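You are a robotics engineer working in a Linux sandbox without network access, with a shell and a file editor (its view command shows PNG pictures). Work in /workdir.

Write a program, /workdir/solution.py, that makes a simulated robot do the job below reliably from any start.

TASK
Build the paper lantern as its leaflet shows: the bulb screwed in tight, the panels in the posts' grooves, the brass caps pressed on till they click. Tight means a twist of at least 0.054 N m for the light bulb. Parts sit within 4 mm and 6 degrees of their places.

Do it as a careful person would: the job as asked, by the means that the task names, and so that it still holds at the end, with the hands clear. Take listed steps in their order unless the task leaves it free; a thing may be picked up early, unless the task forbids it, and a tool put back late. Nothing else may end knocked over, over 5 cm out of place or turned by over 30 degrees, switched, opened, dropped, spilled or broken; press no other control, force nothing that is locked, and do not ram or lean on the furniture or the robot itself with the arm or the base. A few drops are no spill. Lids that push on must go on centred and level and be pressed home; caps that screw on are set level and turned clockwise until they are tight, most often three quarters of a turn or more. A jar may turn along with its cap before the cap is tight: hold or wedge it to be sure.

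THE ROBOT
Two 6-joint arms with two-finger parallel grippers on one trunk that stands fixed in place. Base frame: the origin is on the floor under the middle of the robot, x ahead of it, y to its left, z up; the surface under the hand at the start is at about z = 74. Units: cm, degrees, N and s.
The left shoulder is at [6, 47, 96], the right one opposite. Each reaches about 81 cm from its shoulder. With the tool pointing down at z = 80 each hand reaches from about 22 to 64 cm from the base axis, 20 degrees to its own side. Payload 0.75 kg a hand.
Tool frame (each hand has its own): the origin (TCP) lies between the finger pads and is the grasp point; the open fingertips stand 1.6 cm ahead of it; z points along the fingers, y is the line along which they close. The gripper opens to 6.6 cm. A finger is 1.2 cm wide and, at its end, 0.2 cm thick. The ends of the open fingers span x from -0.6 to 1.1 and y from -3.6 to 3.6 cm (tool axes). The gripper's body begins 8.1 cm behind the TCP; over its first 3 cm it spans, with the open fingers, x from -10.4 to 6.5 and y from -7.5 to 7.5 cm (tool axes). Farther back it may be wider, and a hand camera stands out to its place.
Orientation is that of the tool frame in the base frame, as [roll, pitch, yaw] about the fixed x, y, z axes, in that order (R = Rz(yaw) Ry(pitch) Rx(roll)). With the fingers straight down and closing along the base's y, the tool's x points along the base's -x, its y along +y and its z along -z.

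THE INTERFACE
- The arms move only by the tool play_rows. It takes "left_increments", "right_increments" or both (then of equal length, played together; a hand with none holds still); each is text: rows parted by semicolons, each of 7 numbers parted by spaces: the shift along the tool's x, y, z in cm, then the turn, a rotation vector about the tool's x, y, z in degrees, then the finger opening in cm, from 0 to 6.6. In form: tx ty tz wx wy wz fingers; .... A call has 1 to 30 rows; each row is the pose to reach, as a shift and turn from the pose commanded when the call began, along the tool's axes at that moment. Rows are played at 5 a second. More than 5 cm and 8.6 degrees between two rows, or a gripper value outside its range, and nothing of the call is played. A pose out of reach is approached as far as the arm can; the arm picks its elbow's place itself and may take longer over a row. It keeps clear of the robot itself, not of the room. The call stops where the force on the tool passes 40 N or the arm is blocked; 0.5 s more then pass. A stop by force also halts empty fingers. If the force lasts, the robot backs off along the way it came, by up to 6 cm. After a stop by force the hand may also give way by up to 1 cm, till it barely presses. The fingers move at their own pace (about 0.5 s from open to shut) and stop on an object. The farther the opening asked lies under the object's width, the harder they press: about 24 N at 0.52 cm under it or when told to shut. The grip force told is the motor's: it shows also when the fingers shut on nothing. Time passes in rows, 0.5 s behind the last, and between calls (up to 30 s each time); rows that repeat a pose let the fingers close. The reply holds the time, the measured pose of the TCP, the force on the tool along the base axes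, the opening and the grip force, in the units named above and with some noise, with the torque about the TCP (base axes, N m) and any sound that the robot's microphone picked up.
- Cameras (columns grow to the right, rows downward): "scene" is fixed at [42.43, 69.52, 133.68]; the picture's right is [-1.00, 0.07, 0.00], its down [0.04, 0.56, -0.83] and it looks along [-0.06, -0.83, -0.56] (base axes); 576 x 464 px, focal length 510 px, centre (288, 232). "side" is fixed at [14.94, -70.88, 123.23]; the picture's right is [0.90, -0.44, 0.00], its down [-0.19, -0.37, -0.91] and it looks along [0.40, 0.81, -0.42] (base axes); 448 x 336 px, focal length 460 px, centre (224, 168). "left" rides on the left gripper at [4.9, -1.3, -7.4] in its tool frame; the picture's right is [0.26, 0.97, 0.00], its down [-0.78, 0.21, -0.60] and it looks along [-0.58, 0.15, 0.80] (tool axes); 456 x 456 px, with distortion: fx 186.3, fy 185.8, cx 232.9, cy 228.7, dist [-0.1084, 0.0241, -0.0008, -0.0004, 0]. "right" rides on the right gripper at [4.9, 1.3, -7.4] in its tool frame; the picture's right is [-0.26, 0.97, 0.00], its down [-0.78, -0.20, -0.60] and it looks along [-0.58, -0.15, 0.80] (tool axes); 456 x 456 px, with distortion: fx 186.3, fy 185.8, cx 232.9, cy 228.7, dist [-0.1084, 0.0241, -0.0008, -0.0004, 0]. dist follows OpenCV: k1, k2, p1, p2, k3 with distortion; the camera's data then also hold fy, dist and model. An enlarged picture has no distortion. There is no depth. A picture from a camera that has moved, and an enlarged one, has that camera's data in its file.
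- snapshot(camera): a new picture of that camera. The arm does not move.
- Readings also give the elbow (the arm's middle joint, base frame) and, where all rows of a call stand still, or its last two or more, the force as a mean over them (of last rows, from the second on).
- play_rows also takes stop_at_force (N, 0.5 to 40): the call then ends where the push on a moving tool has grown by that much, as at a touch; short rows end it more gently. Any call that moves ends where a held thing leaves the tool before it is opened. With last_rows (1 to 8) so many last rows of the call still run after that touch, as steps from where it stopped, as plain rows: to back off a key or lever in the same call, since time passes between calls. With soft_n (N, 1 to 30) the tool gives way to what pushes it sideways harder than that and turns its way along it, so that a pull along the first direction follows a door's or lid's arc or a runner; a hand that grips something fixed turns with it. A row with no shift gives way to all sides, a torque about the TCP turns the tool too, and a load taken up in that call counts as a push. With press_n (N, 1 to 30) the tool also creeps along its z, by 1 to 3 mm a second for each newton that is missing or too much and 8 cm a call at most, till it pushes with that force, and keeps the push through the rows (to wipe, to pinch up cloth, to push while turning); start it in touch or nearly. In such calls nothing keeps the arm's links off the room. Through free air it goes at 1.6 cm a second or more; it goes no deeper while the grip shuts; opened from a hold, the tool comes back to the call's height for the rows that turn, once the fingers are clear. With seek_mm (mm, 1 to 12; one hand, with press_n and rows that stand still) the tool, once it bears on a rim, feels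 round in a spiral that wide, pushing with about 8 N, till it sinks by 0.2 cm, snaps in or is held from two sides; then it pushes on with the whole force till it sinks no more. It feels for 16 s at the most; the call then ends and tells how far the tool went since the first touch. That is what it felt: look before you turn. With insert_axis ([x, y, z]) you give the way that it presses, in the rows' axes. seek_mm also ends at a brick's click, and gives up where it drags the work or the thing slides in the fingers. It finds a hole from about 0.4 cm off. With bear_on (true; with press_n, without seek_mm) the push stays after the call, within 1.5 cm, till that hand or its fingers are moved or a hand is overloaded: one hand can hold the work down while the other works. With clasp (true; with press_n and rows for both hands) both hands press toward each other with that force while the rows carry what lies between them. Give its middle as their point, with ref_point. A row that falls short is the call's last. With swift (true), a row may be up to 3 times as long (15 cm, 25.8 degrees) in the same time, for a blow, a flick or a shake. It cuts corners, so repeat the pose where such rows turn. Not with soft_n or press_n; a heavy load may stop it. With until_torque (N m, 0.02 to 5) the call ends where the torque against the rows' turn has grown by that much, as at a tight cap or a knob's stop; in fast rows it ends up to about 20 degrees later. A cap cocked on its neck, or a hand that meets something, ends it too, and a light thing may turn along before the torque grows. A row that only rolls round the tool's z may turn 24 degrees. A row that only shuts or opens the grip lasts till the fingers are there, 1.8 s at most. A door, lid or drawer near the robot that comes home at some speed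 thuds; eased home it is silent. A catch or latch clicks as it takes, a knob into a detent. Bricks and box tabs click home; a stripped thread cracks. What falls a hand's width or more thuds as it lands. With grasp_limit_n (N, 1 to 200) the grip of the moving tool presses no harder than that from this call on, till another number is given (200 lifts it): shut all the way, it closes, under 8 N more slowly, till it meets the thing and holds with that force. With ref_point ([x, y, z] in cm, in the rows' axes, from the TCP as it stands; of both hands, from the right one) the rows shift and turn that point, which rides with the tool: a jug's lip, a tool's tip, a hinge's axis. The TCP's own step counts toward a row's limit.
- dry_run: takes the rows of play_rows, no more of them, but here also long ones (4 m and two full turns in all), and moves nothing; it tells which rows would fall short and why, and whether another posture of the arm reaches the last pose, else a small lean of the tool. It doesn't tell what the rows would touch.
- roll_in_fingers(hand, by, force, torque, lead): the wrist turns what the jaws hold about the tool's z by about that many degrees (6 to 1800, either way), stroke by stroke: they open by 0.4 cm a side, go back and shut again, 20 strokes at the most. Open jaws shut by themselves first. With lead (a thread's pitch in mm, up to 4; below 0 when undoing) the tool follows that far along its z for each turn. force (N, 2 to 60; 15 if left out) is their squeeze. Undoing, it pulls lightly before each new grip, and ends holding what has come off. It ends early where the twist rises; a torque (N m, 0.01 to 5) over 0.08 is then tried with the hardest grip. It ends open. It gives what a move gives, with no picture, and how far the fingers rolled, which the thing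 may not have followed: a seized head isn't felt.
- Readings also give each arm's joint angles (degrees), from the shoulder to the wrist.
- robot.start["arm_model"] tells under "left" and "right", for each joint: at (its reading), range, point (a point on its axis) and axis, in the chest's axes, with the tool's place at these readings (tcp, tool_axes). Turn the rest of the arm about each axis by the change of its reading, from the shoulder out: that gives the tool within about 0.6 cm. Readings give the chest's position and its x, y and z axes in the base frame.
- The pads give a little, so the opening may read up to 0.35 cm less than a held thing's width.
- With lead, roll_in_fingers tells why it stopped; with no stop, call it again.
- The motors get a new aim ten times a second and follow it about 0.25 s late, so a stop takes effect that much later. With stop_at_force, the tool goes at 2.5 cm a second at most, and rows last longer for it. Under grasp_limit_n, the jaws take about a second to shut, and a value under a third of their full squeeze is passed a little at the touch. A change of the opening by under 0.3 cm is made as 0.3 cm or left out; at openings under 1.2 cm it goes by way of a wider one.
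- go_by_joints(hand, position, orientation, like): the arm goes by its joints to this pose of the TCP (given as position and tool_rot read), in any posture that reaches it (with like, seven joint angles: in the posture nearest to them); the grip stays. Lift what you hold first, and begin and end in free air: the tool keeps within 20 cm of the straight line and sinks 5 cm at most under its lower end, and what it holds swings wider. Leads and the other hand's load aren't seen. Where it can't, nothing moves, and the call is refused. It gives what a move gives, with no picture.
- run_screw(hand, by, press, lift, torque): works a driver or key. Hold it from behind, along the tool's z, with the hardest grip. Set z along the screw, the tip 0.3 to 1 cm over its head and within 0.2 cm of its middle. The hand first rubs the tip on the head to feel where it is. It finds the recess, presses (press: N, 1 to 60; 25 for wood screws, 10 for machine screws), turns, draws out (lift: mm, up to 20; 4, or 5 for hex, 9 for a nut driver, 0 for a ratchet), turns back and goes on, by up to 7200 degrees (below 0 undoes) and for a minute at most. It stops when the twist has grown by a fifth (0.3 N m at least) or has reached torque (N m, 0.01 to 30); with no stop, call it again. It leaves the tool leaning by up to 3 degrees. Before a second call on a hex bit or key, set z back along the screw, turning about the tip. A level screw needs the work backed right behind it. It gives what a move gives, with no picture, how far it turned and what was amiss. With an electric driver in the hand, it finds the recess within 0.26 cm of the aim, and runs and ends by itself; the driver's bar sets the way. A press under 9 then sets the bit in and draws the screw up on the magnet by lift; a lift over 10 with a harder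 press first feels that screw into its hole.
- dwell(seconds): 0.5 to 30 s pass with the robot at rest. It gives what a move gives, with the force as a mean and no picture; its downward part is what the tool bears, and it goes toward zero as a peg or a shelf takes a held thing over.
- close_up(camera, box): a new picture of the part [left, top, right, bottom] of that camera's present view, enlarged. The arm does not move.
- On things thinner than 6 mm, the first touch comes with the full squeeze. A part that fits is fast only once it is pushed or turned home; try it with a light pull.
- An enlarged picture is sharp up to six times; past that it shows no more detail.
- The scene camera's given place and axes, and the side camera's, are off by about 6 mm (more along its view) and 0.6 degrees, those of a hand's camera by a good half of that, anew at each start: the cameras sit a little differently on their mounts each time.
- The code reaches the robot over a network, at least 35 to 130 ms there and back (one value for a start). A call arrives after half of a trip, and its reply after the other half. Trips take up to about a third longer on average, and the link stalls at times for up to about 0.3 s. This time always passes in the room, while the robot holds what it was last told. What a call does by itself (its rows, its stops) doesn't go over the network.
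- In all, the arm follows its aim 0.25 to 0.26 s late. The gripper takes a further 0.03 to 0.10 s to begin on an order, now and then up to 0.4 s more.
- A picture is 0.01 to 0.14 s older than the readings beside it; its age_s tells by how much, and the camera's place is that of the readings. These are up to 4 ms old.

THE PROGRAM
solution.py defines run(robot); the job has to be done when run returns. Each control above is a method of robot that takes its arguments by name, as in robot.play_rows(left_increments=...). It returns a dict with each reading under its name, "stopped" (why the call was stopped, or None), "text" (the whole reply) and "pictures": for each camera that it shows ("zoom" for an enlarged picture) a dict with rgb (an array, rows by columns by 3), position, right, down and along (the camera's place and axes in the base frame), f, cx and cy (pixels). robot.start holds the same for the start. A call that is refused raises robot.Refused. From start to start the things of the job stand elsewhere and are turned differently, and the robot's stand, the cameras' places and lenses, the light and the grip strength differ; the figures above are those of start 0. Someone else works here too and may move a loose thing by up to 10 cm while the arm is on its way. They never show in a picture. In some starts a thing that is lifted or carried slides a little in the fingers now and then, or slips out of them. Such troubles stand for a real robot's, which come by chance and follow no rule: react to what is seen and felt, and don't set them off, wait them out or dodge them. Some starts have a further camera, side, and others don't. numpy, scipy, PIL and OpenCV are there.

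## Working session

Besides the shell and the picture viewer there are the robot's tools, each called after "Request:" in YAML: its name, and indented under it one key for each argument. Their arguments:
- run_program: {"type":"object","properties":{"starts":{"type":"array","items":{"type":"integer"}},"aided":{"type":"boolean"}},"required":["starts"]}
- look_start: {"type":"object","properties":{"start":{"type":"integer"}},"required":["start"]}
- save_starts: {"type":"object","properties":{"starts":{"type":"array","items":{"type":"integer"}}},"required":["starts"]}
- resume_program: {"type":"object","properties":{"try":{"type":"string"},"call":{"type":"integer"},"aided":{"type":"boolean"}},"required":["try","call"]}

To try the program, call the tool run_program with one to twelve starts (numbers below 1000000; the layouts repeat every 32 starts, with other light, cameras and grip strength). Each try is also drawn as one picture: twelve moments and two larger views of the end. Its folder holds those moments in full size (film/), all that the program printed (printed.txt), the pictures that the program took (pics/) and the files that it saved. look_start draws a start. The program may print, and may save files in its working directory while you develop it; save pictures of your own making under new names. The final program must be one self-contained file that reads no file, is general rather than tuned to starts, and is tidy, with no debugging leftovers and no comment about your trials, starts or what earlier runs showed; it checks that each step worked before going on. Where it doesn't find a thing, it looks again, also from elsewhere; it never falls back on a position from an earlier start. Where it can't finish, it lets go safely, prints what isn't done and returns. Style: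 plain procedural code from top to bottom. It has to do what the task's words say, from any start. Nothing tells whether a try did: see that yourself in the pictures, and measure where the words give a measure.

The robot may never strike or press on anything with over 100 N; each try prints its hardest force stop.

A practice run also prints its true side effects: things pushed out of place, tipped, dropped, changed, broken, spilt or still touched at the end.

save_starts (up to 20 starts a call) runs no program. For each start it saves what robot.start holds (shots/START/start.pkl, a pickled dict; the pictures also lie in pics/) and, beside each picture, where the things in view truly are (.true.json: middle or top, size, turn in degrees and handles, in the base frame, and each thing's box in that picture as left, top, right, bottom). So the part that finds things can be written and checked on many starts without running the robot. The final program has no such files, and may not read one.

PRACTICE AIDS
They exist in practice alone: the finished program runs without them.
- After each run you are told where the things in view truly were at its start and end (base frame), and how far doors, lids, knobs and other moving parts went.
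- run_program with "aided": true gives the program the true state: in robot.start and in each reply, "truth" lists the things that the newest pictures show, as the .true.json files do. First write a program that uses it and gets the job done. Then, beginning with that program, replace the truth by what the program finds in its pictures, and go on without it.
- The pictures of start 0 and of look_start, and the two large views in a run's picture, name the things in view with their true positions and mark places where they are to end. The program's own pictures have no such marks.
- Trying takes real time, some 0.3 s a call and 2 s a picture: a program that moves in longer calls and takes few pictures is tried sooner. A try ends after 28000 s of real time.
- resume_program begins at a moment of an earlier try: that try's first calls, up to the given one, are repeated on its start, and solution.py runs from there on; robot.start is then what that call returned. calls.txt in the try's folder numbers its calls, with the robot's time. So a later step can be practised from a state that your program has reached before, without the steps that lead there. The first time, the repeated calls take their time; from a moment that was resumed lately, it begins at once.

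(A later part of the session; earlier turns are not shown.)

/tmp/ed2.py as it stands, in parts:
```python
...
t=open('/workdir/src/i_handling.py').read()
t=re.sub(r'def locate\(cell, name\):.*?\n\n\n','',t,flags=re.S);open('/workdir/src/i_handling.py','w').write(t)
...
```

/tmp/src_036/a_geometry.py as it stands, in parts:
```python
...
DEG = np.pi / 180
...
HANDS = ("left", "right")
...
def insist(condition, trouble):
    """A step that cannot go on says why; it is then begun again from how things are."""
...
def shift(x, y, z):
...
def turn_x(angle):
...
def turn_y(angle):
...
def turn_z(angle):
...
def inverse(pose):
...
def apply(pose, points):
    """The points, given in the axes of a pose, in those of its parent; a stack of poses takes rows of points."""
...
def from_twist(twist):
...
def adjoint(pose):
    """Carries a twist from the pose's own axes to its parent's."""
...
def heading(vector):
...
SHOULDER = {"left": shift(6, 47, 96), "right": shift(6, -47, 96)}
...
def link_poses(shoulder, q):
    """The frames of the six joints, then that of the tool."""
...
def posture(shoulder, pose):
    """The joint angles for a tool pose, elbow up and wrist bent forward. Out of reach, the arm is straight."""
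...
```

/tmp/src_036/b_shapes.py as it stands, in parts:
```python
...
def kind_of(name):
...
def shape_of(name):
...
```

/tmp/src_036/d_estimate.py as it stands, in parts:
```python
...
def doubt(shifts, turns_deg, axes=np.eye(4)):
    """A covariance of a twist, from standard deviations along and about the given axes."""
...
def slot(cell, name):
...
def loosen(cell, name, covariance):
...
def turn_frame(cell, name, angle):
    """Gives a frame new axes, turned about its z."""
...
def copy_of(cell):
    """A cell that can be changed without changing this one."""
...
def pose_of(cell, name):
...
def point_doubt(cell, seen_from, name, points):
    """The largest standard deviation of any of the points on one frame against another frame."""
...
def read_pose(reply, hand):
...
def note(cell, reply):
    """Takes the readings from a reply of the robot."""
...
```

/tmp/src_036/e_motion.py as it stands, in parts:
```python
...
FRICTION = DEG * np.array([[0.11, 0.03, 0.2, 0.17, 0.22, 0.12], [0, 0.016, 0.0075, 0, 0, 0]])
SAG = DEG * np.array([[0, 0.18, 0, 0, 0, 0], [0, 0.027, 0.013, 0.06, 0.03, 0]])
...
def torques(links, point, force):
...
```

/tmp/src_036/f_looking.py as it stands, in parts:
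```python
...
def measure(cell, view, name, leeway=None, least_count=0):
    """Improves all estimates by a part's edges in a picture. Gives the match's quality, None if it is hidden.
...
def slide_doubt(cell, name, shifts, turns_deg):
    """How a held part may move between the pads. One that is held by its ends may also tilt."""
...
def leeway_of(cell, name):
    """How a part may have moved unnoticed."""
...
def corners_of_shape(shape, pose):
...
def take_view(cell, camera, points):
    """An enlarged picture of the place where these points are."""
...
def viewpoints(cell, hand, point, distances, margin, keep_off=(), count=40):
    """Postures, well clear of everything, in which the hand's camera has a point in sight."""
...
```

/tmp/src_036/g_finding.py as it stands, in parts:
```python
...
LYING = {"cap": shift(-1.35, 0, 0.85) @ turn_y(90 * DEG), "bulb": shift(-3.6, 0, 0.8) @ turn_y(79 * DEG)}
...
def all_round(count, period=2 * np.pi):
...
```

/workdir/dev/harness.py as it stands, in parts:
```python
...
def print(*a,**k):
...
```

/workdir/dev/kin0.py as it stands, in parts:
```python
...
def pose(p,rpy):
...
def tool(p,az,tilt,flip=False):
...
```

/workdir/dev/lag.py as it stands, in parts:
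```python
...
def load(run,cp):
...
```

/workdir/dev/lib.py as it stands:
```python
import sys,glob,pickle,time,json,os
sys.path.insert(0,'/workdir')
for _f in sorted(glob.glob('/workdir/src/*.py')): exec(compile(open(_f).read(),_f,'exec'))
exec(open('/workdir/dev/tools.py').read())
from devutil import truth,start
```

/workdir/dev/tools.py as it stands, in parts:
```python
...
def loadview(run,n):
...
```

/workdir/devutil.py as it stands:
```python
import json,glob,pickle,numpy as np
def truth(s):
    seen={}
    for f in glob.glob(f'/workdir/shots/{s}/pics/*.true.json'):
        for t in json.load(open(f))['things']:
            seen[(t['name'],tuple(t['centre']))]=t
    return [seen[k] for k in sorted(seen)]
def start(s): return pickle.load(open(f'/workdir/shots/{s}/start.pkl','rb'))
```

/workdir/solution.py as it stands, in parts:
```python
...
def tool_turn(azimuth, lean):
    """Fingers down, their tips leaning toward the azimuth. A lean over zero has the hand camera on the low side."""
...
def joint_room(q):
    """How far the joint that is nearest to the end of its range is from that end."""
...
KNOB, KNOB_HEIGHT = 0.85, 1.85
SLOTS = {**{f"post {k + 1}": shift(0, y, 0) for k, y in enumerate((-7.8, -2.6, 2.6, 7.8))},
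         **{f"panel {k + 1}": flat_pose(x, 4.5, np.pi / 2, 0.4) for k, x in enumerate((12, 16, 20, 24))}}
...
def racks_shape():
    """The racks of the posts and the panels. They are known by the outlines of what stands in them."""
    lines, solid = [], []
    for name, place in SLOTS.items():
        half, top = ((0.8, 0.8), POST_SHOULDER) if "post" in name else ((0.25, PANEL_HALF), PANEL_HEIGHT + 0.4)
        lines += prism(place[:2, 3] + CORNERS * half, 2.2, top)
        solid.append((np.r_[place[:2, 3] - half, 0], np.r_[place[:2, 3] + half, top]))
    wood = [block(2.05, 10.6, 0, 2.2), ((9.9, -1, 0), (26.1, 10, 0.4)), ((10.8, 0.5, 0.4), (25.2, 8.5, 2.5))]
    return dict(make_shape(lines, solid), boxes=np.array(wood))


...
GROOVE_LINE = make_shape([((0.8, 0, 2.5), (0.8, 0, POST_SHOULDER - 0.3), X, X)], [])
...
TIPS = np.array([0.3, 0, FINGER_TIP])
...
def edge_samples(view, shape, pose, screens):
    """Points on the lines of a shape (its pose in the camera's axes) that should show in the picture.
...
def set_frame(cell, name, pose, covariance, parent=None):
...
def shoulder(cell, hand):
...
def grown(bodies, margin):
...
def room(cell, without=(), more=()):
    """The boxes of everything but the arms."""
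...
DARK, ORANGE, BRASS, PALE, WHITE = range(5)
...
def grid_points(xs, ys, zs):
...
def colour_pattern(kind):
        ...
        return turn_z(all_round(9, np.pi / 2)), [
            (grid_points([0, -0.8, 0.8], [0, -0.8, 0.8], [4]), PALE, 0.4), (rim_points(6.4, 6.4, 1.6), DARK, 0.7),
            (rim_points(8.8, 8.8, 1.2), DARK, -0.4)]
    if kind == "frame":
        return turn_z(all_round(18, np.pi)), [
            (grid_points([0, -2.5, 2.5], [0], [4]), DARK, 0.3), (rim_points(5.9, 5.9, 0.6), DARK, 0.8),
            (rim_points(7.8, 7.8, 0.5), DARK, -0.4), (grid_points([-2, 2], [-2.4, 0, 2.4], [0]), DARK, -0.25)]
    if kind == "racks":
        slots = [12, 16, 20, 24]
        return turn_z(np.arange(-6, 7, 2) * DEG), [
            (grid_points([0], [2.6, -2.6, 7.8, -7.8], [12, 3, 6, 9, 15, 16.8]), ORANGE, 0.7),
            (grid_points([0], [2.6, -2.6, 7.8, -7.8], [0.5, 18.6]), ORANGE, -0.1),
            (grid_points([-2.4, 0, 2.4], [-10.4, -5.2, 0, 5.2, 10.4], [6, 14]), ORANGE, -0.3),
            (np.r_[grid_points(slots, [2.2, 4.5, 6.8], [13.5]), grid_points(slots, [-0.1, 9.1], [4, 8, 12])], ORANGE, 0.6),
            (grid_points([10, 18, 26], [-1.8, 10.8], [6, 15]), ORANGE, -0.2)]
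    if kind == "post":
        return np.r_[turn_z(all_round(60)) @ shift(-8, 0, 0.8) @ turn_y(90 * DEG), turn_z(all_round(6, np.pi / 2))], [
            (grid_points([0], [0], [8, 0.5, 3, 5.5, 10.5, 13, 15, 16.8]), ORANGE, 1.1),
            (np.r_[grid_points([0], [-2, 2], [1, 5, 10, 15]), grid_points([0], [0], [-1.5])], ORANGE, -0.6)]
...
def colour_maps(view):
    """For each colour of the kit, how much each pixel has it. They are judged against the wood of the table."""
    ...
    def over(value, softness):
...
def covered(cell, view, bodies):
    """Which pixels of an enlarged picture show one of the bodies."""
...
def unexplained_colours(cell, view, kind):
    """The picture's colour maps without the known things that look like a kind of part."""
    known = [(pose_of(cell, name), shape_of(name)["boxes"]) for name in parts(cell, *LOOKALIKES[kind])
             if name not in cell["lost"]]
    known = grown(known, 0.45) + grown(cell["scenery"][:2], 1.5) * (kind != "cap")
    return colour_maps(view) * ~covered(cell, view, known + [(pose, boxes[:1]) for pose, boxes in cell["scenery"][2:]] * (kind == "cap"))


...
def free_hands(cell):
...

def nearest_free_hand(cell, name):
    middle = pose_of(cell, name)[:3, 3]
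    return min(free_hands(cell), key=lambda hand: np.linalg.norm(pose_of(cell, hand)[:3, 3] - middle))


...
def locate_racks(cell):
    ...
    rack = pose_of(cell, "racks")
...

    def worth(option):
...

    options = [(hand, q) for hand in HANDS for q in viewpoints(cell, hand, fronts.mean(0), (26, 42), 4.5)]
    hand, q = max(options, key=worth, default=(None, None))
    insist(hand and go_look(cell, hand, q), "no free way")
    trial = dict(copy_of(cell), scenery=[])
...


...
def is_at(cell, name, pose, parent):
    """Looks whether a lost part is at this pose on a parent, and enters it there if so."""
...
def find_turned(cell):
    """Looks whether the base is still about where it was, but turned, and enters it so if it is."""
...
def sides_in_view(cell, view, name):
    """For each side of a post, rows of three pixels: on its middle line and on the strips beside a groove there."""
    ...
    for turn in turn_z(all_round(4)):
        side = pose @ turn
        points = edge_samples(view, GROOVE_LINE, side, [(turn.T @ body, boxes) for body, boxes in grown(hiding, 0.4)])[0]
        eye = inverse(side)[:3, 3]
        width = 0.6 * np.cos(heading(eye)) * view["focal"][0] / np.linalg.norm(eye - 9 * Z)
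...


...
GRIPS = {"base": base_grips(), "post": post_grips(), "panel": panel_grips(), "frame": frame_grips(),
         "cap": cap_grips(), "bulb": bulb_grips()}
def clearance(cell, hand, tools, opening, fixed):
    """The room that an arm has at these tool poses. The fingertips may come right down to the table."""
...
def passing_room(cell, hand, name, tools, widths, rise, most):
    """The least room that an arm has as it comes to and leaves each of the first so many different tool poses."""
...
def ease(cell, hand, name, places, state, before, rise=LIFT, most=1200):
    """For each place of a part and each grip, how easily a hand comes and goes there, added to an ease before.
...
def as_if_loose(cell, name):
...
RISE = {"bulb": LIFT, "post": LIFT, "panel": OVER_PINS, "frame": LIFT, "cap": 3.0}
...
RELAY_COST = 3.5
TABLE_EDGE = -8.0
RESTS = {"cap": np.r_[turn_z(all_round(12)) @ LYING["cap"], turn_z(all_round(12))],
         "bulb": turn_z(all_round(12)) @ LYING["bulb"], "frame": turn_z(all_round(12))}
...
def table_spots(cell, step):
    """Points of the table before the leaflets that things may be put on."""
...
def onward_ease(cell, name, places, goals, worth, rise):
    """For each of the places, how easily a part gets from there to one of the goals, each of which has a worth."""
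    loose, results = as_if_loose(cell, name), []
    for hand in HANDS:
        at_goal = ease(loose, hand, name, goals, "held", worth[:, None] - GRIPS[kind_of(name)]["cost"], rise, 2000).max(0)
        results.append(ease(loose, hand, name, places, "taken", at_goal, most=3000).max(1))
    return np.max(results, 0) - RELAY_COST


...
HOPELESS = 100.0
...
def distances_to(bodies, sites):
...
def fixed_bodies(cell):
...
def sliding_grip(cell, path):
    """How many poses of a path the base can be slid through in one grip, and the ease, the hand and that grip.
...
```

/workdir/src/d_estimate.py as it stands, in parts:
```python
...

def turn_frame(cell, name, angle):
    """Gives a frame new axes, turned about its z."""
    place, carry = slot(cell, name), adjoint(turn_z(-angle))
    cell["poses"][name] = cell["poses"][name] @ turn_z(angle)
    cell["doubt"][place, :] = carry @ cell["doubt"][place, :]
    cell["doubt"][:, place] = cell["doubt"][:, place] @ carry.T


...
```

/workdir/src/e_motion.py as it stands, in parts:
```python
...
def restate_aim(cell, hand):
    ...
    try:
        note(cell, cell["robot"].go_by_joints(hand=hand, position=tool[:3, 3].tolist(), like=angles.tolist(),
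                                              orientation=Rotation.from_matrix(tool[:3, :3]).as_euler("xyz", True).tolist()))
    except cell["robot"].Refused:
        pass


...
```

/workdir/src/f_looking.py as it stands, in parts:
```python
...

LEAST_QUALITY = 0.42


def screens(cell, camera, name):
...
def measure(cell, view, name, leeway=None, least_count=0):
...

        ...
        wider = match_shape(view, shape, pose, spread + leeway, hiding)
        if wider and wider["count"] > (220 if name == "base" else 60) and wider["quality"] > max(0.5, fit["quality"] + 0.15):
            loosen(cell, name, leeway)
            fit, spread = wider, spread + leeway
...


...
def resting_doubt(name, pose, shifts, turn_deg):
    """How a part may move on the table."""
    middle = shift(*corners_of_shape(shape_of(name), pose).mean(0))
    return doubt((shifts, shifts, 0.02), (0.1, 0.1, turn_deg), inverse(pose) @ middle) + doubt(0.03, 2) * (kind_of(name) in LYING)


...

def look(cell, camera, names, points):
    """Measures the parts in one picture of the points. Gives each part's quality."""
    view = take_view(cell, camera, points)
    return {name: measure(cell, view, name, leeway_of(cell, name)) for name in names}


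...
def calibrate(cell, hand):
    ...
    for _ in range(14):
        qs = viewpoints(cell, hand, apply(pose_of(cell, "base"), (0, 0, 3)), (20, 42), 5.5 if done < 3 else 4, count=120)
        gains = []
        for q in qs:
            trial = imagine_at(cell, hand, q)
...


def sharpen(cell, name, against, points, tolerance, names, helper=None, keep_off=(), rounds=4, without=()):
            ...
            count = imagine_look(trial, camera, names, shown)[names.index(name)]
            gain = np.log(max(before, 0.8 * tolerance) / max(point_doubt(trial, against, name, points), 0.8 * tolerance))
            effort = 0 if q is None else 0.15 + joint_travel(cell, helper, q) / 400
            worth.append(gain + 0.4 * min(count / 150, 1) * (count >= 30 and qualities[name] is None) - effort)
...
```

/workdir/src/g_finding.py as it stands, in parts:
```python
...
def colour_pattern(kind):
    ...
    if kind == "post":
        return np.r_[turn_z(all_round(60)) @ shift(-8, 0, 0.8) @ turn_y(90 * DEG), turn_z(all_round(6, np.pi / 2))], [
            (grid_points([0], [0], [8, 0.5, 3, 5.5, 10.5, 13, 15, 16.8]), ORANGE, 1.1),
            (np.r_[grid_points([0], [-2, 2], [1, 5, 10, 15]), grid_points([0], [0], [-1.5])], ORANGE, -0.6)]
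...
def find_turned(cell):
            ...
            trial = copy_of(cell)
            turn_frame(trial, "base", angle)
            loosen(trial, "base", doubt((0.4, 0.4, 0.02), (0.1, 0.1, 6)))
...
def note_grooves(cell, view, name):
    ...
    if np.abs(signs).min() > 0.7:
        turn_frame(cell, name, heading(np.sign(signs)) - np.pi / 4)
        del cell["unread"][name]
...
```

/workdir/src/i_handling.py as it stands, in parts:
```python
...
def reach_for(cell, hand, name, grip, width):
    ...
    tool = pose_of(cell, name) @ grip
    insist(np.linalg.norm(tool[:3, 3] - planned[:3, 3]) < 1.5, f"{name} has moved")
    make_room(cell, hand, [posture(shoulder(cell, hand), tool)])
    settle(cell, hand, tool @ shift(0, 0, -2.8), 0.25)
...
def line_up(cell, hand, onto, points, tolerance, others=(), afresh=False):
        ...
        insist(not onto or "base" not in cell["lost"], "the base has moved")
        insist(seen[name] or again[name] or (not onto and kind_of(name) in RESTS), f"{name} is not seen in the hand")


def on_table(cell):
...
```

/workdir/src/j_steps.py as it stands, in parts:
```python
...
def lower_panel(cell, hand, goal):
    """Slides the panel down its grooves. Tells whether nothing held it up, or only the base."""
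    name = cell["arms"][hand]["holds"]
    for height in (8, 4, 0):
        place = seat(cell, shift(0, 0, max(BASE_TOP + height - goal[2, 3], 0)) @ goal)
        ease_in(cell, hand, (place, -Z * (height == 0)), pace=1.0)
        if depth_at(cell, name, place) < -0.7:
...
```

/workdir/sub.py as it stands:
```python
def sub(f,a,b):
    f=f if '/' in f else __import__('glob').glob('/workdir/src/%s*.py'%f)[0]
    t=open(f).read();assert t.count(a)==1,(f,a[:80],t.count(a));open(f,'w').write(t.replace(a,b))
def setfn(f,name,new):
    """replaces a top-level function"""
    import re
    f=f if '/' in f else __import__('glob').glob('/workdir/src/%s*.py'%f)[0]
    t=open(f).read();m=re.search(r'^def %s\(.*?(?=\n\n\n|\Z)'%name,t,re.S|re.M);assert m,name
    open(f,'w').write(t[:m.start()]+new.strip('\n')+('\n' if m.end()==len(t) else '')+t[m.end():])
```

```bash
cd /workdir && cat > /tmp/ed31.py <<'E'
from sub import *
sub('d_','''def turn_frame(cell, name, angle):
    """Gives a frame new axes, turned about its z."""
    place, carry = slot(cell, name), adjoint(turn_z(-angle))
    cell["poses"][name] = cell["poses"][name] @ turn_z(angle)
''','''def change_axes(cell, name, change):
    """Gives a frame new axes, which have this pose in its old ones."""
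    place, carry = slot(cell, name), adjoint(inverse(change))
    cell["poses"][name] = cell["poses"][name] @ change
''')
sub('g_','turn_frame(trial, "base", angle)','change_axes(trial, "base", turn_z(angle))')
sub('g_','turn_frame(cell, name, heading(np.sign(signs)) - np.pi / 4)','change_axes(cell, name, turn_z(heading(np.sign(signs)) - np.pi / 4))')
sub('f_',"LEAST_QUALITY = 0.42\n","LEAST_QUALITY = 0.42\nEND_FOR_END = shift(0, 0, 2.5) @ turn_x(np.pi)\n")
sub('f_','''def look(cell, camera, names, points):
    """Measures the parts in one picture of the points. Gives each part's quality."""
    view = take_view(cell, camera, points)
''','''def check_ends(cell, view, name):
    """From afar a cap looks the same end for end. Takes it the other way round if a picture clearly says so."""
    kept, turned = copy_of(cell), copy_of(cell)
    change_axes(turned, name, END_FOR_END)
    needed = max((measure(kept, view, name, leeway_of(kept, name)) or 0) + 0.15, 0.62)
    if needed < 0.95 and (measure(turned, view, name, leeway_of(turned, name), 60) or 0) > needed:
        change_axes(cell, name, END_FOR_END)


def look(cell, camera, names, points):
    """Measures the parts in one picture of the points. Gives each part's quality."""
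    view = take_view(cell, camera, points)
    for name in names:
        if kind_of(name) == "cap" and cell["parents"][name] != "frame" and camera.split()[0] in HANDS:
            check_ends(cell, view, name)
''')
sub('i_','''    insist(np.linalg.norm(tool[:3, 3] - planned[:3, 3]) < 1.5, f"{name} has moved")
''','''    insist(np.linalg.norm(tool - planned) < 1.5, f"{name} has moved")
''')
sub('i_','''    name = cell["arms"][hand]["holds"]
    loosen(cell, name, slide_doubt(cell, name, 0.15, 3))
''','''    name = cell["arms"][hand]["holds"]
    axis = cell["poses"][name][:3, 2]
    loosen(cell, name, slide_doubt(cell, name, 0.15, 3))
''')
sub('i_','''f"{name} is not seen in the hand")
''','''f"{name} is not seen in the hand")
    insist(cell["poses"][name][:3, 2] @ axis > 0.7, f"{name} lies the other way round in the hand")
''')
E
PYTHONPATH=/workdir python3 /tmp/ed31.py; grep -n "turn_frame" -r src dev/*.py | head; cat > /tmp/t_ce.py <<'E'
exec(open('/workdir/dev/lib.py').read())
for n in (77,82,89,95,441,446,449):
    c,v=loadview('036_start104',n);b=c['poses']['cap 2'].copy();check_ends(c,v,'cap 2');print(n,not np.allclose(b,c['poses']['cap 2']),measure(c,v,'cap 2',leeway_of(c,'cap 2')))
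E
python3 /tmp/t_ce.py
cat > dev/t_fric.py <<'E'
exec(open('/workdir/dev/lib.py').read())
for d in sorted(glob.glob(f'/workdir/runs/{sys.argv[1]}*')):
    calls=pickle.load(open(d+'/calls.pkl','rb'));s=os.path.basename(d)
    for h in HANDS:
        T=None;rows=[]
        for n,k,kw,r in calls:
            if k=='go_by_joints' and kw['hand']==h:
                T=shift(*kw['position']);T[:3,:3]=Rotation.from_euler('xyz',kw['orientation'],True).as_matrix();continue
            if h+'_increments' not in kw or T is None: continue
            R=np.array([x.split() for x in kw[h+'_increments'].split(';')],float)
            Ts=np.array([T]+[T@from_twist(x[:6]*(1,1,1,DEG,DEG,DEG)) for x in R]);T=Ts[-1]
            if r['stopped']: T=None;continue
            if len(R)<8: continue
            q=posture(SHOULDER[h],Ts);rd=posture(SHOULDER[h],read_pose(r,h));links=link_poses(SHOULDER[h],rd)
            lev=torques(links,apply(links[6],(0,0,-12)),Z);dq=np.diff(q,axis=0)[-5:]
            way=np.sign(dq.sum(0))*(np.abs(dq.sum(0))>2.5*DEG)*(np.abs(dq.sum(0))>.97*np.abs(dq).sum(0))
            rows.append((way*(FRICTION[0]+FRICTION[1]*np.abs(lev)),q[-1]-rd-SAG[0]-SAG[1]*lev))
        A=np.array(rows);o=[]
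        for j in range(6):
            m=A[:,0,j]!=0;x,y=A[m,0,j],A[m,1,j];kp,kn=np.median(y[x>0]/x[x>0]),np.median(y[x<0]/x[x<0]);o.append('%.2f/%.2f'%(kp,kn))
        print(s,h[0],*o)
E
python3 dev/t_fric.py 036
```

```text
77 True 0.7115193627248377
82 True 0.9632812411318976
89 True 0.9183535405134565
95 True 0.7683016744569391
441 False 0.7095229374458586
446 True 0.9024698704236644
449 True 0.8646087394925773
036_start100 l 0.29/0.30 0.81/1.42 1.57/-1.68 0.75/1.32 0.29/1.29 1.91/1.03
036_start100 r 1.03/0.59 1.04/1.22 1.07/1.03 1.58/1.17 0.92/0.92 1.63/1.95
036_start101 l 1.20/1.13 1.12/1.29 1.16/0.65 1.00/1.70 0.63/1.47 2.47/1.47
036_start101 r 1.09/2.04 0.94/0.92 0.88/1.00 1.77/0.34 1.20/0.82 1.53/1.59
036_start102 l 1.34/1.80 1.02/0.87 0.87/0.85 1.43/1.68 0.73/0.85 1.65/2.47
036_start102 r -0.14/1.00 0.78/1.13 1.50/0.52 1.96/1.57 0.86/1.80 1.94/1.28
036_start103 l 0.20/0.21 1.03/1.09 1.02/0.68 0.87/1.20 0.94/1.14 0.95/2.47
036_start103 r 1.47/0.41 1.02/1.04 1.13/0.99 1.56/1.73 1.28/1.69 2.86/1.31
036_start104 l 2.02/0.30 1.01/0.43 0.56/0.39 2.01/1.93 0.57/0.91 2.84/2.53
036_start104 r 1.41/0.67 1.01/0.90 0.83/1.00 1.11/0.79 0.33/1.20 1.63/1.48
036_start105 l 4.68/0.42 1.05/1.23 1.06/1.48 1.12/1.50 1.54/0.67 3.64/2.01
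036_start105 r 0.65/0.87 1.05/1.22 0.81/0.93 0.82/0.93 1.36/0.89 1.05/1.25
036_start106 l 0.37/0.76 0.85/1.81 1.36/0.85 1.10/1.58 1.48/2.15 1.78/1.63
036_start106 r 1.33/0.73 0.94/1.00 0.78/0.96 1.64/0.76 0.72/0.37 2.36/0.86
036_start73 l 1.17/0.41 1.09/0.65 1.21/1.70 -1.97/2.13 0.75/1.44 1.53/0.93
036_start73 r 1.33/0.92 1.12/0.95 0.63/1.31 0.73/1.06 0.77/0.90 1.95/1.07
036_start96 l 0.18/0.90 1.16/0.40 0.76/2.05 0.21/1.16 1.57/-0.11 1.77/1.86
036_start96 r 0.51/-0.36 0.92/0.85 0.99/0.63 1.31/1.30 0.57/0.95 1.01/1.51
036_start97 l 0.19/0.87 1.03/0.53 0.81/1.60 1.20/1.15 0.93/1.17 0.42/1.24
036_start97 r 1.31/0.62 1.04/0.95 0.71/1.42 1.38/1.51 0.67/0.90 2.45/1.61
036_start98 l 1.06/0.93 1.02/1.10 1.26/1.25 1.22/1.53 0.71/1.75 1.91/0.44
036_start98 r 0.46/1.37 0.95/0.92 0.67/0.55 1.69/1.25 0.98/1.10 1.84/1.33
036_start99 l 0.46/0.56 1.05/1.04 0.79/1.10 0.73/1.11 1.99/0.37 1.61/2.62
036_start99 r 0.33/-0.00 1.14/0.87 0.92/1.64 1.67/1.06 0.91/0.36 1.83/1.55
```

```bash
cd /workdir; cat src/a_geometry.py; cat build.py; awk 'length>120{print FILENAME":"FNR": "length}' src/*.py | tr '\n' ' '
```

```text
"""Builds the paper lantern: bulb, posts, panels, top frame, caps.

Lengths are in cm and angles in radians unless a name says otherwise. Poses are 4 x 4 matrices, or
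stacks of them; a twist is a shift followed by a rotation vector. All that is known about the arms,
the cameras and the parts is kept in one dict, the cell.
"""
import itertools

import cv2
import numpy as np
from scipy.sparse.csgraph import dijkstra
from scipy.spatial import cKDTree
from scipy.spatial.transform import Rotation

DEG = np.pi / 180
TABLE = 74.0
HANDS = ("left", "right")
OTHER = {"left": "right", "right": "left"}
X, Y, Z = np.eye(3)


def insist(condition, trouble):
    """A step that cannot go on says why; it is then begun again from how things are."""
    if not condition:
        raise RuntimeError(trouble)


# ---------------------------------------------------------------- poses

def shift(x, y, z):
    pose = np.zeros(np.broadcast(x, y, z).shape + (4, 4)) + np.eye(4)
    pose[..., 0, 3], pose[..., 1, 3], pose[..., 2, 3] = x, y, z
    return pose


def turn_about(axis, angle):
    pose = np.zeros(np.shape(angle) + (4, 4)) + np.eye(4)
    a, b = (axis + 1) % 3, (axis + 2) % 3
    pose[..., a, a] = pose[..., b, b] = np.cos(angle)
    pose[..., b, a], pose[..., a, b] = np.sin(angle), -np.sin(angle)
    return pose


def turn_x(angle):
    return turn_about(0, angle)


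def turn_y(angle):
    return turn_about(1, angle)


def turn_z(angle):
    return turn_about(2, angle)


def inverse(pose):
    result = np.zeros_like(pose)
    result[..., :3, :3] = np.swapaxes(pose[..., :3, :3], -1, -2)
    result[..., :3, 3:] = -result[..., :3, :3] @ pose[..., :3, 3:]
    result[..., 3, 3] = 1
    return result


def apply(pose, points):
    """The points, given in the axes of a pose, in those of its parent; a stack of poses takes rows of points."""
    points = np.asarray(points, float)
    origin = pose[..., None, :3, 3] if pose.ndim > 2 and points.ndim > 1 else pose[..., :3, 3]
    return points @ np.swapaxes(pose[..., :3, :3], -1, -2) + origin


def from_twist(twist):
    pose = np.eye(4)
    pose[:3, :3] = cv2.Rodrigues(np.array(twist[3:], float))[0]
    pose[:3, 3] = twist[:3]
    return pose


def to_twist(pose):
    rot = pose[:3, :3]
    axis = np.array([rot[2, 1] - rot[1, 2], rot[0, 2] - rot[2, 0], rot[1, 0] - rot[0, 1]]) / 2
    sine, cosine = np.linalg.norm(axis), (np.trace(rot) - 1) / 2
    if sine < 1e-3 and cosine < 0:
        return np.r_[pose[:3, 3], cv2.Rodrigues(rot)[0].ravel()]
    return np.r_[pose[:3, 3], axis * np.arctan2(sine, cosine) / max(sine, 1e-12)]


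def adjoint(pose):
    """Carries a twist from the pose's own axes to its parent's."""
    x, y, z = pose[:3, 3]
    result = np.zeros((6, 6))
    result[:3, :3] = result[3:, 3:] = pose[:3, :3]
    result[:3, 3:] = np.array([[0, -z, y], [z, 0, -x], [-y, x, 0]]) @ pose[:3, :3]
    return result


def unit(vectors):
    return vectors / np.maximum(np.linalg.norm(vectors, axis=-1, keepdims=True), 1e-12)


def wrap(angle, period=2 * np.pi):
    return (angle + period / 2) % period - period / 2


def heading(vector):
    return np.arctan2(vector[..., 1], vector[..., 0])


def combinations(*values):
    """One flat array for each list of values; together they hold every combination."""
    return [grid.ravel() for grid in np.meshgrid(*values, indexing="ij")]


def flat_pose(x, y, yaw, z=TABLE):
    return shift(x, y, z) @ turn_z(yaw)


def levelled(pose, z):
    return flat_pose(pose[0, 3], pose[1, 3], heading(pose[:3, 0]), z)


def tool_turn(azimuth, lean):
    """Fingers down, their tips leaning toward the azimuth. A lean over zero has the hand camera on the low side."""
    return turn_z(azimuth) @ turn_y(np.pi - lean)


def between(start, end, parts):
    """Poses on the straight way from one pose to another."""
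    twist = to_twist(inverse(start) @ end)
    return np.array([start @ from_twist(twist * part) for part in parts])


# ---------------------------------------------------------------- the arms' joints

SHOULDER = {"left": shift(6, 47, 96), "right": shift(6, -47, 96)}
JOINT_SIGN = {"left": np.array([-1, 1, 1, -1, 1, -1]), "right": np.ones(6)}
JOINT_RANGE = DEG * np.array([[-150, -80, 23, -150, 11, -172], [150, 70.5, 168, 150, 124, 172]])
JOINT_ENDS = DEG * np.array([[-174, -103, 12, -174, 1, -174], [174, 69.9, 177, 174, 125.9, 174]])
ELBOW, FOREARM, HAND_LENGTH = np.array([5.955, 0, 30.0]), 30.0, 19.975


def link_poses(shoulder, q):
    """The frames of the six joints, then that of the tool."""
    waist = shoulder @ turn_z(q[..., 0])
    upper = waist @ turn_y(q[..., 1])
    elbow = upper @ shift(*ELBOW) @ turn_y(q[..., 2])
    fore = elbow @ shift(0, 0, FOREARM) @ turn_z(q[..., 3])
    wrist = fore @ turn_y(q[..., 4])
    roll = wrist @ turn_z(q[..., 5])
    return waist, upper, elbow, fore, wrist, roll, roll @ shift(0, 0, HAND_LENGTH)


def forward(shoulder, q):
    return link_poses(shoulder, q)[6]


def joint_twists(links):
    """Columns: the twist of each joint in the base frame."""
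    axes = np.array([link[:3, k] for link, k in zip(links, (2, 1, 1, 2, 1, 2))])
    points = np.array([link[:3, 3] for link in links[:6]])
    return np.c_[np.cross(points, axes), axes].T


def posture(shoulder, pose):
    """The joint angles for a tool pose, elbow up and wrist bent forward. Out of reach, the arm is straight."""
    pose = inverse(shoulder) @ pose
    wrist = pose[..., :3, 3] - HAND_LENGTH * pose[..., :3, 2]
    upper, crook = np.linalg.norm(ELBOW), np.arctan2(ELBOW[0], ELBOW[2])
    cosine = np.clip(((wrist ** 2).sum(-1) - upper ** 2 - FOREARM ** 2) / (2 * upper * FOREARM), -1, 1)
    bend = np.arccos(cosine)
    waist = heading(wrist)
    pitch = (np.arctan2(np.hypot(wrist[..., 0], wrist[..., 1]), wrist[..., 2])
             - np.arctan2(FOREARM * np.sin(bend), upper + FOREARM * cosine))
    rot = turn_y(-pitch - bend) @ turn_z(-waist) @ pose
    return np.stack([waist, pitch - crook, bend + crook, np.arctan2(rot[..., 1, 2], rot[..., 0, 2]),
                     np.arccos(np.clip(rot[..., 2, 2], -1, 1)), np.arctan2(rot[..., 2, 1], -rot[..., 2, 0])], -1)


def joint_room(q):
    """How far the joint that is nearest to the end of its range is from that end."""
    return np.minimum(q - JOINT_RANGE[0], JOINT_RANGE[1] - q).min(-1)
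"""build.py            -> final solution.py
build.py dev/x.py ..  -> development build with the harness and these scripts appended"""
import sys,glob
text=''.join(open(f).read() for f in sorted(glob.glob('/workdir/src/*.py')))
if len(sys.argv)>1:
    text+='\n'+''.join(open(f).read()+'\n' for f in ['/workdir/dev/tools.py','/workdir/dev/harness.py']+sys.argv[1:])
compile(text,'solution.py','exec');open('/workdir/solution.py','w').write(text);print(len(text.splitlines()),'lines')
src/e_motion.py:180: 125 src/f_looking.py:41: 125 src/f_looking.py:59: 130 src/f_looking.py:175: 121 src/f_looking.py:213: 121 src/g_finding.py:45: 123 src/g_finding.py:79: 124 src/g_finding.py:102: 137 src/g_finding.py:143: 122 src/g_finding.py:247: 125 src/g_finding.py:332: 126 src/g_finding.py:378: 121 src/g_finding.py:406: 128 src/g_finding.py:411: 123 src/h_grips.py:125: 123 src/i_handling.py:187: 124 src/i_handling.py:197: 122 src/i_handling.py:203: 126 src/i_handling.py:209: 130 src/j_steps.py:28: 121 src/j_steps.py:113: 129 src/j_steps.py:302: 121 src/k_site.py:30: 131 src/k_site.py:81: 122 src/k_site.py:132: 123 src/k_site.py:142: 123 src/k_site.py:171: 121 src/l_job.py:41: 127 src/l_job.py:58: 124 
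```

```bash
cd /workdir && cat > /tmp/ed32.py <<'E'
from sub import *
sub('e_','''    try:
        note(cell, cell["robot"].go_by_joints(hand=hand, position=tool[:3, 3].tolist(), like=angles.tolist(),
                                              orientation=Rotation.from_matrix(tool[:3, :3]).as_euler("xyz", True).tolist()))
''','''    orientation = Rotation.from_matrix(tool[:3, :3]).as_euler("xyz", True)
    try:
        note(cell, cell["robot"].go_by_joints(hand=hand, position=tool[:3, 3].tolist(),
                                              orientation=orientation.tolist(), like=angles.tolist()))
''')
sub('f_','''        if wider and wider["count"] > (220 if name == "base" else 60) and wider["quality"] > max(0.5, fit["quality"] + 0.15):
''','''        enough = wider and wider["count"] > (220 if name == "base" else 60)
        if enough and wider["quality"] > max(0.5, fit["quality"] + 0.15):
''')
sub('f_','''    middle = shift(*corners_of_shape(shape_of(name), pose).mean(0))
    return doubt((shifts, shifts, 0.02), (0.1, 0.1, turn_deg), inverse(pose) @ middle) + doubt(0.03, 2) * (kind_of(name) in LYING)
''','''    axes = inverse(pose) @ shift(*corners_of_shape(shape_of(name), pose).mean(0))
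    return doubt((shifts, shifts, 0.02), (0.1, 0.1, turn_deg), axes) + doubt(0.03, 2) * (kind_of(name) in LYING)
''')
sub('f_','''        qs = viewpoints(cell, hand, apply(pose_of(cell, "base"), (0, 0, 3)), (20, 42), 5.5 if done < 3 else 4, count=120)
        gains = []
''','''        socket, gains = apply(pose_of(cell, "base"), (0, 0, 3)), []
        qs = viewpoints(cell, hand, socket, (20, 42), 5.5 if done < 3 else 4, count=120)
''')
sub('f_','''            gain = np.log(max(before, 0.8 * tolerance) / max(point_doubt(trial, against, name, points), 0.8 * tolerance))
''','''            after = point_doubt(trial, against, name, points)
            gain = np.log(max(before, 0.8 * tolerance) / max(after, 0.8 * tolerance))
''')
sub('g_','''        return np.r_[turn_z(all_round(60)) @ shift(-8, 0, 0.8) @ turn_y(90 * DEG), turn_z(all_round(6, np.pi / 2))], [
''','''        lying = turn_z(all_round(60)) @ shift(-8, 0, 0.8) @ turn_y(90 * DEG)
        return np.r_[lying, turn_z(all_round(6, np.pi / 2))], [
''')
E
PYTHONPATH=/workdir python3 /tmp/ed32.py; awk 'length>120{print FILENAME":"FNR": "$0}' src/*.py
```

```text
src/g_finding.py:45:             (np.r_[grid_points(slots, [2.2, 4.5, 6.8], [13.5]), grid_points(slots, [-0.1, 9.1], [4, 8, 12])], ORANGE, 0.6),
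src/g_finding.py:80:         over(1.1 * red - yellow - 0.1, 0.06) * over(red + 0.125, 0.04) * over(0.07 - yellow, 0.1) * over(0.3 - bright, 0.4),
src/g_finding.py:103:     return colour_maps(view) * ~covered(cell, view, known + [(pose, boxes[:1]) for pose, boxes in cell["scenery"][2:]] * (kind == "cap"))
src/g_finding.py:144:         loose = doubt((0.15, 0.08, 0.03), (2, 0.15, 0.7)) if "panel" in name else doubt((0.08, 0.08, 0.03), (0.5, 0.5, 2))
src/g_finding.py:248:             options = [(hand, q) for hand in free_hands(cell) for q in viewpoints(cell, hand, target, (28, 48), 4, count=20)]
src/g_finding.py:333:         if not (find_turned(cell) if name == "base" else name in cell["rested"] and is_at(cell, name, *cell["rested"][name])):
src/g_finding.py:379:         points = edge_samples(view, GROOVE_LINE, side, [(turn.T @ body, boxes) for body, boxes in grown(hiding, 0.4)])[0]
src/g_finding.py:407:         options = [(hand, q) for hand in free_hands(cell) for q in viewpoints(cell, hand, shown.mean(0), (16, 36), 3, count=25)]
src/g_finding.py:412:             news = [min(len(pixels) / 30, 1) for post in posts for k, pixels in enumerate(sides_in_view(trial, view, post))
src/h_grips.py:125:     free = passing_room(cell, hand, name, tools[best], widths[grip[best]], rise, most) if most else np.full(len(best), 1.5)
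src/i_handling.py:187:     places = (shift(*table_spots(cell, 1.5).T)[:, None] @ RESTS.get(kind_of(name), turn_z(all_round(12)))).reshape(-1, 4, 4)
src/i_handling.py:197:         at_goal = ease(loose, hand, name, goals, "held", worth[:, None] - GRIPS[kind_of(name)]["cost"], rise, 2000).max(0)
src/i_handling.py:203:     """The best move to a place on the table, from where the part gets to a goal in a later cell, by further places or not."""
src/i_handling.py:209:             putting = np.array([ease(cell, hand, name, places, "held", before, most=2000) for hand, before in zip(HANDS, taking)])
src/j_steps.py:28:     """The longest turn of the wrist, upright over a place, that has room: its angle and the tool's pose at its start."""
src/j_steps.py:113:     free = clearance(cell, hand, tools, 1.6, room(cell)) + np.minimum(joint_room(posture(shoulder(cell, hand), tools)), 0.1) * 10
src/j_steps.py:302:     tools = shift(*knob) @ tool_turn(azimuth, lean) @ turn_x(roll) @ shift(-TIPS[0], 0, -TIPS[2] - KNOB * np.cos(spread))
src/k_site.py:30:             there = ease(cell, hand, names[0], (sites[:, None] @ goals).reshape(-1, 4, 4), "held", tried - costs, RISE[kind], most)
src/k_site.py:81:         options += [(k + 1, row.max(), hand, np.argmax(row)) for k, row in enumerate(scores) if k and row.max() > -np.inf]
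src/k_site.py:132:         yield -RELAY_COST - np.linalg.norm((path[-1] - path[0])[:3, 3]) / 8 - HOPELESS * (sliding_grip(clear, path)[0] < 3)
src/k_site.py:142:     sites = np.r_[[pose_of(cell, "base")], sites[(nearest > TABLE_EDGE) & (distances_to(fixed_bodies(cell), sites) > 0.9)]]
src/k_site.py:171:         likeness = np.maximum(likeness, 6 * (np.linalg.norm(sites[:, :2, 3] - sites[k, :2, 3], axis=1) + 10 * turns < 4))
src/l_job.py:41:     setting = np.array([[ease(loose, hand, names[0], places, "held", -GRIPS[kind]["cost"], RISE[kind]).max() for hand in HANDS]
src/l_job.py:58:     for order in sorted(itertools.permutations(range(len(seats))), key=lambda order: eases[range(len(names)), order].sum()):
```

```bash
cd /workdir && cat > /tmp/ed33.py <<'E'
from sub import *
sub('g_','''        slots = [12, 16, 20, 24]
''','''        slots = [12, 16, 20, 24]
        rims = np.r_[grid_points(slots, [2.2, 4.5, 6.8], [13.5]), grid_points(slots, [-0.1, 9.1], [4, 8, 12])]
''')
sub('g_','''(np.r_[grid_points(slots, [2.2, 4.5, 6.8], [13.5]), grid_points(slots, [-0.1, 9.1], [4, 8, 12])], ORANGE, 0.6),
            (grid''','''(rims, ORANGE, 0.6), (grid''')
sub('g_','''    return np.array([
        over(1.1 * red - yellow - 0.1, 0.06) * over(red + 0.125, 0.04) * over(0.07 - yellow, 0.1) * over(0.3 - bright, 0.4),
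''','''    purplish = over(1.1 * red - yellow - 0.1, 0.06) * over(red + 0.125, 0.04) * over(0.07 - yellow, 0.1)
    return np.array([
        purplish * over(0.3 - bright, 0.4),
''')
sub('g_','''    known = grown(known, 0.45) + grown(cell["scenery"][:2], 1.5) * (kind != "cap")
    return colour_maps(view) * ~covered(cell, view, known + [(pose, boxes[:1]) for pose, boxes in cell["scenery"][2:]] * (kind == "cap"))
''','''    leaflets, valves = grown(cell["scenery"][:2], 1.5), [(pose, boxes[:1]) for pose, boxes in cell["scenery"][2:]]
    return colour_maps(view) * ~covered(cell, view, grown(known, 0.45) + (valves if kind == "cap" else leaflets))
''')
sub('g_','''    for name, place in SLOTS.items():
        loose = doubt((0.15, 0.08, 0.03), (2, 0.15, 0.7)) if "panel" in name else doubt((0.08, 0.08, 0.03), (0.5, 0.5, 2))
        set_frame(cell, name, place, loose, "racks")
''','''    play_of = {"panel": doubt((0.15, 0.08, 0.03), (2, 0.15, 0.7)), "post": doubt((0.08, 0.08, 0.03), (0.5, 0.5, 2))}
    for name, place in SLOTS.items():
        set_frame(cell, name, place, play_of[kind_of(name)], "racks")
''')
sub('g_','''def nearest_free_hand(''','''def outlooks(cell, point, distances, margin, count):
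    """Pairs of a free hand and a posture from which it sees a point."""
    return [(hand, q) for hand in free_hands(cell) for q in viewpoints(cell, hand, point, distances, margin, (), count)]


def nearest_free_hand(''')
sub('g_','''[(hand, q) for hand in free_hands(cell) for q in viewpoints(cell, hand, target, (28, 48), 4, count=20)]''','''outlooks(cell, target, (28, 48), 4, 20)''')
sub('g_','''        options = [(hand, q) for hand in free_hands(cell) for q in viewpoints(cell, hand, shown.mean(0), (16, 36), 3, count=25)]
        worth = []
''','''        options, worth = outlooks(cell, shown.mean(0), (16, 36), 3, 25), []
''')
sub('g_','''    options = [(hand, q) for hand in HANDS for q in viewpoints(cell, hand, fronts.mean(0), (26, 42), 4.5)]
    hand, q = max(options, key=worth, default=(None, None))
''','''    hand, q = max(outlooks(cell, fronts.mean(0), (26, 42), 4.5, 40), key=worth, default=(None, None))
''')
sub('g_','''        if not (find_turned(cell) if name == "base" else name in cell["rested"] and is_at(cell, name, *cell["rested"][name])):
''','''        rested = cell["rested"].get(name)
        if not (find_turned(cell) if name == "base" else rested and is_at(cell, name, *rested)):
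''')
sub('g_','''        side = pose @ turn
        points = edge_samples(view, GROOVE_LINE, side, [(turn.T @ body, boxes) for body, boxes in grown(hiding, 0.4)])[0]
''','''        side, before = pose @ turn, [(turn.T @ body, boxes) for body, boxes in grown(hiding, 0.4)]
        points = edge_samples(view, GROOVE_LINE, side, before)[0]
''')
sub('g_','''            news = [min(len(pixels) / 30, 1) for post in posts for k, pixels in enumerate(sides_in_view(trial, view, post))
                    if abs(cell["unread"][post][k % 2]) <= 0.7]
''','''            news = [min(len(pixels) / 30, 1) * (abs(cell["unread"][post][k % 2]) <= 0.7)
                    for post in posts for k, pixels in enumerate(sides_in_view(trial, view, post))]
''')
sub('h_','''    free = passing_room(cell, hand, name, tools[best], widths[grip[best]], rise, most) if most else np.full(len(best), 1.5)
''','''    free = np.full(len(best), 1.5)
    if most:
        free = passing_room(cell, hand, name, tools[best], widths[grip[best]], rise, most)
''')
sub('i_','''    places = (shift(*table_spots(cell, 1.5).T)[:, None] @ RESTS.get(kind_of(name), turn_z(all_round(12)))).reshape(-1, 4, 4)
''','''    rests = RESTS.get(kind_of(name), turn_z(all_round(12)))
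    places = (shift(*table_spots(cell, 1.5).T)[:, None] @ rests).reshape(-1, 4, 4)
''')
sub('i_','''    loose, results = as_if_loose(cell, name), []
    for hand in HANDS:
        at_goal = ease(loose, hand, name, goals, "held", worth[:, None] - GRIPS[kind_of(name)]["cost"], rise, 2000).max(0)
''','''    loose, before, results = as_if_loose(cell, name), worth[:, None] - GRIPS[kind_of(name)]["cost"], []
    for hand in HANDS:
        at_goal = ease(loose, hand, name, goals, "held", before, rise, 2000).max(0)
''')
sub('i_','''"""The best move to a place on the table, from where the part gets to a goal in a later cell, by further places or not."""''',
 '''"""The best move to a place on the table, from where the part can go on to a goal in a later cell."""''')
sub('i_','''            putting = np.array([ease(cell, hand, name, places, "held", before, most=2000) for hand, before in zip(HANDS, taking)])
''','''            putting = np.array([ease(cell, hand, name, places, "held", before, most=2000)
                                for hand, before in zip(HANDS, taking)])
''')
sub('j_','''"""The longest turn of the wrist, upright over a place, that has room: its angle and the tool's pose at its start."""''','''"""The longest turn of the wrist, upright over a place, that has room: its angle and the tool's first pose."""''')
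sub('j_','''    free = clearance(cell, hand, tools, 1.6, room(cell)) + np.minimum(joint_room(posture(shoulder(cell, hand), tools)), 0.1) * 10
''','''    bend = joint_room(posture(shoulder(cell, hand), tools))
    free = clearance(cell, hand, tools, 1.6, room(cell)) + np.minimum(10 * bend, 1)
''')
sub('j_','''    tools = shift(*knob) @ tool_turn(azimuth, lean) @ turn_x(roll) @ shift(-TIPS[0], 0, -TIPS[2] - KNOB * np.cos(spread))
''','''    behind = TIPS[2] + KNOB * np.cos(spread)
    tools = shift(*knob) @ tool_turn(azimuth, lean) @ turn_x(roll) @ shift(-TIPS[0], 0, -behind)
''')
sub('k_','''            there = ease(cell, hand, names[0], (sites[:, None] @ goals).reshape(-1, 4, 4), "held", tried - costs, RISE[kind], most)
''','''            places = (sites[:, None] @ goals).reshape(-1, 4, 4)
            there = ease(cell, hand, names[0], places, "held", tried - costs, RISE[kind], most)
''')
sub('k_','''        options += [(k + 1, row.max(), hand, np.argmax(row)) for k, row in enumerate(scores) if k and row.max() > -np.inf]
''','''        options += [(k + 1, row.max(), hand, np.argmax(row))
                    for k, row in enumerate(scores) if k and row.max() > -np.inf]
''')
sub('k_','''        yield -RELAY_COST - np.linalg.norm((path[-1] - path[0])[:3, 3]) / 8 - HOPELESS * (sliding_grip(clear, path)[0] < 3)
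''','''        yield -RELAY_COST - np.linalg.norm((path[-1] - path[0])[:3, 3]) / 8
        yield -HOPELESS * (sliding_grip(clear, path)[0] < 3)
''')
sub('k_','''    sites = np.r_[[pose_of(cell, "base")], sites[(nearest > TABLE_EDGE) & (distances_to(fixed_bodies(cell), sites) > 0.9)]]
''','''    roomy = (nearest > TABLE_EDGE) & (distances_to(fixed_bodies(cell), sites) > 0.9)
    sites = np.r_[[pose_of(cell, "base")], sites[roomy]]
''')
sub('k_','''        likeness = np.maximum(likeness, 6 * (np.linalg.norm(sites[:, :2, 3] - sites[k, :2, 3], axis=1) + 10 * turns < 4))
''','''        apart = np.linalg.norm(sites[:, :2, 3] - sites[k, :2, 3], axis=1)
        likeness = np.maximum(likeness, 6 * (apart + 10 * turns < 4))
''')
sub('l_','''    setting = np.array([[ease(loose, hand, names[0], places, "held", -GRIPS[kind]["cost"], RISE[kind]).max() for hand in HANDS]
                        for places in goals])
''','''    setting = np.array([[ease(loose, hand, names[0], places, "held", -GRIPS[kind]["cost"], RISE[kind]).max()
                         for hand in HANDS] for places in goals])
''')
sub('l_','''    for order in sorted(itertools.permutations(range(len(seats))), key=lambda order: eases[range(len(names)), order].sum()):
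        hopes.update(dict.fromkeys(enumerate(order), eases[range(len(names)), order].sum()))
''','''    for order in itertools.permutations(range(len(seats))):
        for pair in enumerate(order):
            hopes[pair] = max(hopes.get(pair, -np.inf), eases[range(len(names)), order].sum())
''')
E
PYTHONPATH=/workdir python3 /tmp/ed33.py; awk 'length>120{print FILENAME":"FNR": "$0}' src/*.py; python3 build.py; python3 - <<'E'
import ast,builtins,re,collections
src=open('/workdir/solution.py').read();t=ast.parse(src)
top=set()
for n in t.body:
    if isinstance(n,ast.FunctionDef): top.add(n.name)
    elif isinstance(n,(ast.Import,ast.ImportFrom)): top|={(a.asname or a.name) for a in n.names}
    elif isinstance(n,ast.Assign): top|={x.id for g in n.targets for x in ast.walk(g) if isinstance(x,ast.Name)}
used=collections.Counter(x.id for x in ast.walk(t) if isinstance(x,ast.Name) and isinstance(x.ctx,ast.Load))
print('unused',[n for n in top if not used[n]])
for f in t.body:
    if isinstance(f,ast.FunctionDef):
        loc={x.id for x in ast.walk(f) if isinstance(x,ast.Name) and isinstance(x.ctx,ast.Store)}|{x.arg for x in ast.walk(f) if isinstance(x,ast.arg)}|{x.name for x in ast.walk(f) if isinstance(x,(ast.FunctionDef,ast.ExceptHandler)) and x is not f}
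        ld={x.id for x in ast.walk(f) if isinstance(x,ast.Name) and isinstance(x.ctx,ast.Load)}
        und=ld-loc-top-set(dir(builtins))
        if und: print('undefined',f.name,und)
        if loc-ld-{'_',None}: print('unused local',f.name,loc-ld-{'_',None})
        if loc&top: print('shadows',f.name,loc&top)
print(re.findall(r'.*(?:trial|start \d|earlier run|truth).*',src)[:0])
E
```

```text
2954 lines
unused ['run']
shadows between {'parts'}
shadows link_poses {'shoulder'}
shadows forward {'shoulder'}
shadows posture {'shoulder'}
shadows edge_samples {'screens'}
unused local edge_gaps {'pixels'}
shadows search_twists {'gaps'}
shadows match_shape {'screens'}
shadows latch_panel {'slot'}
[]
```

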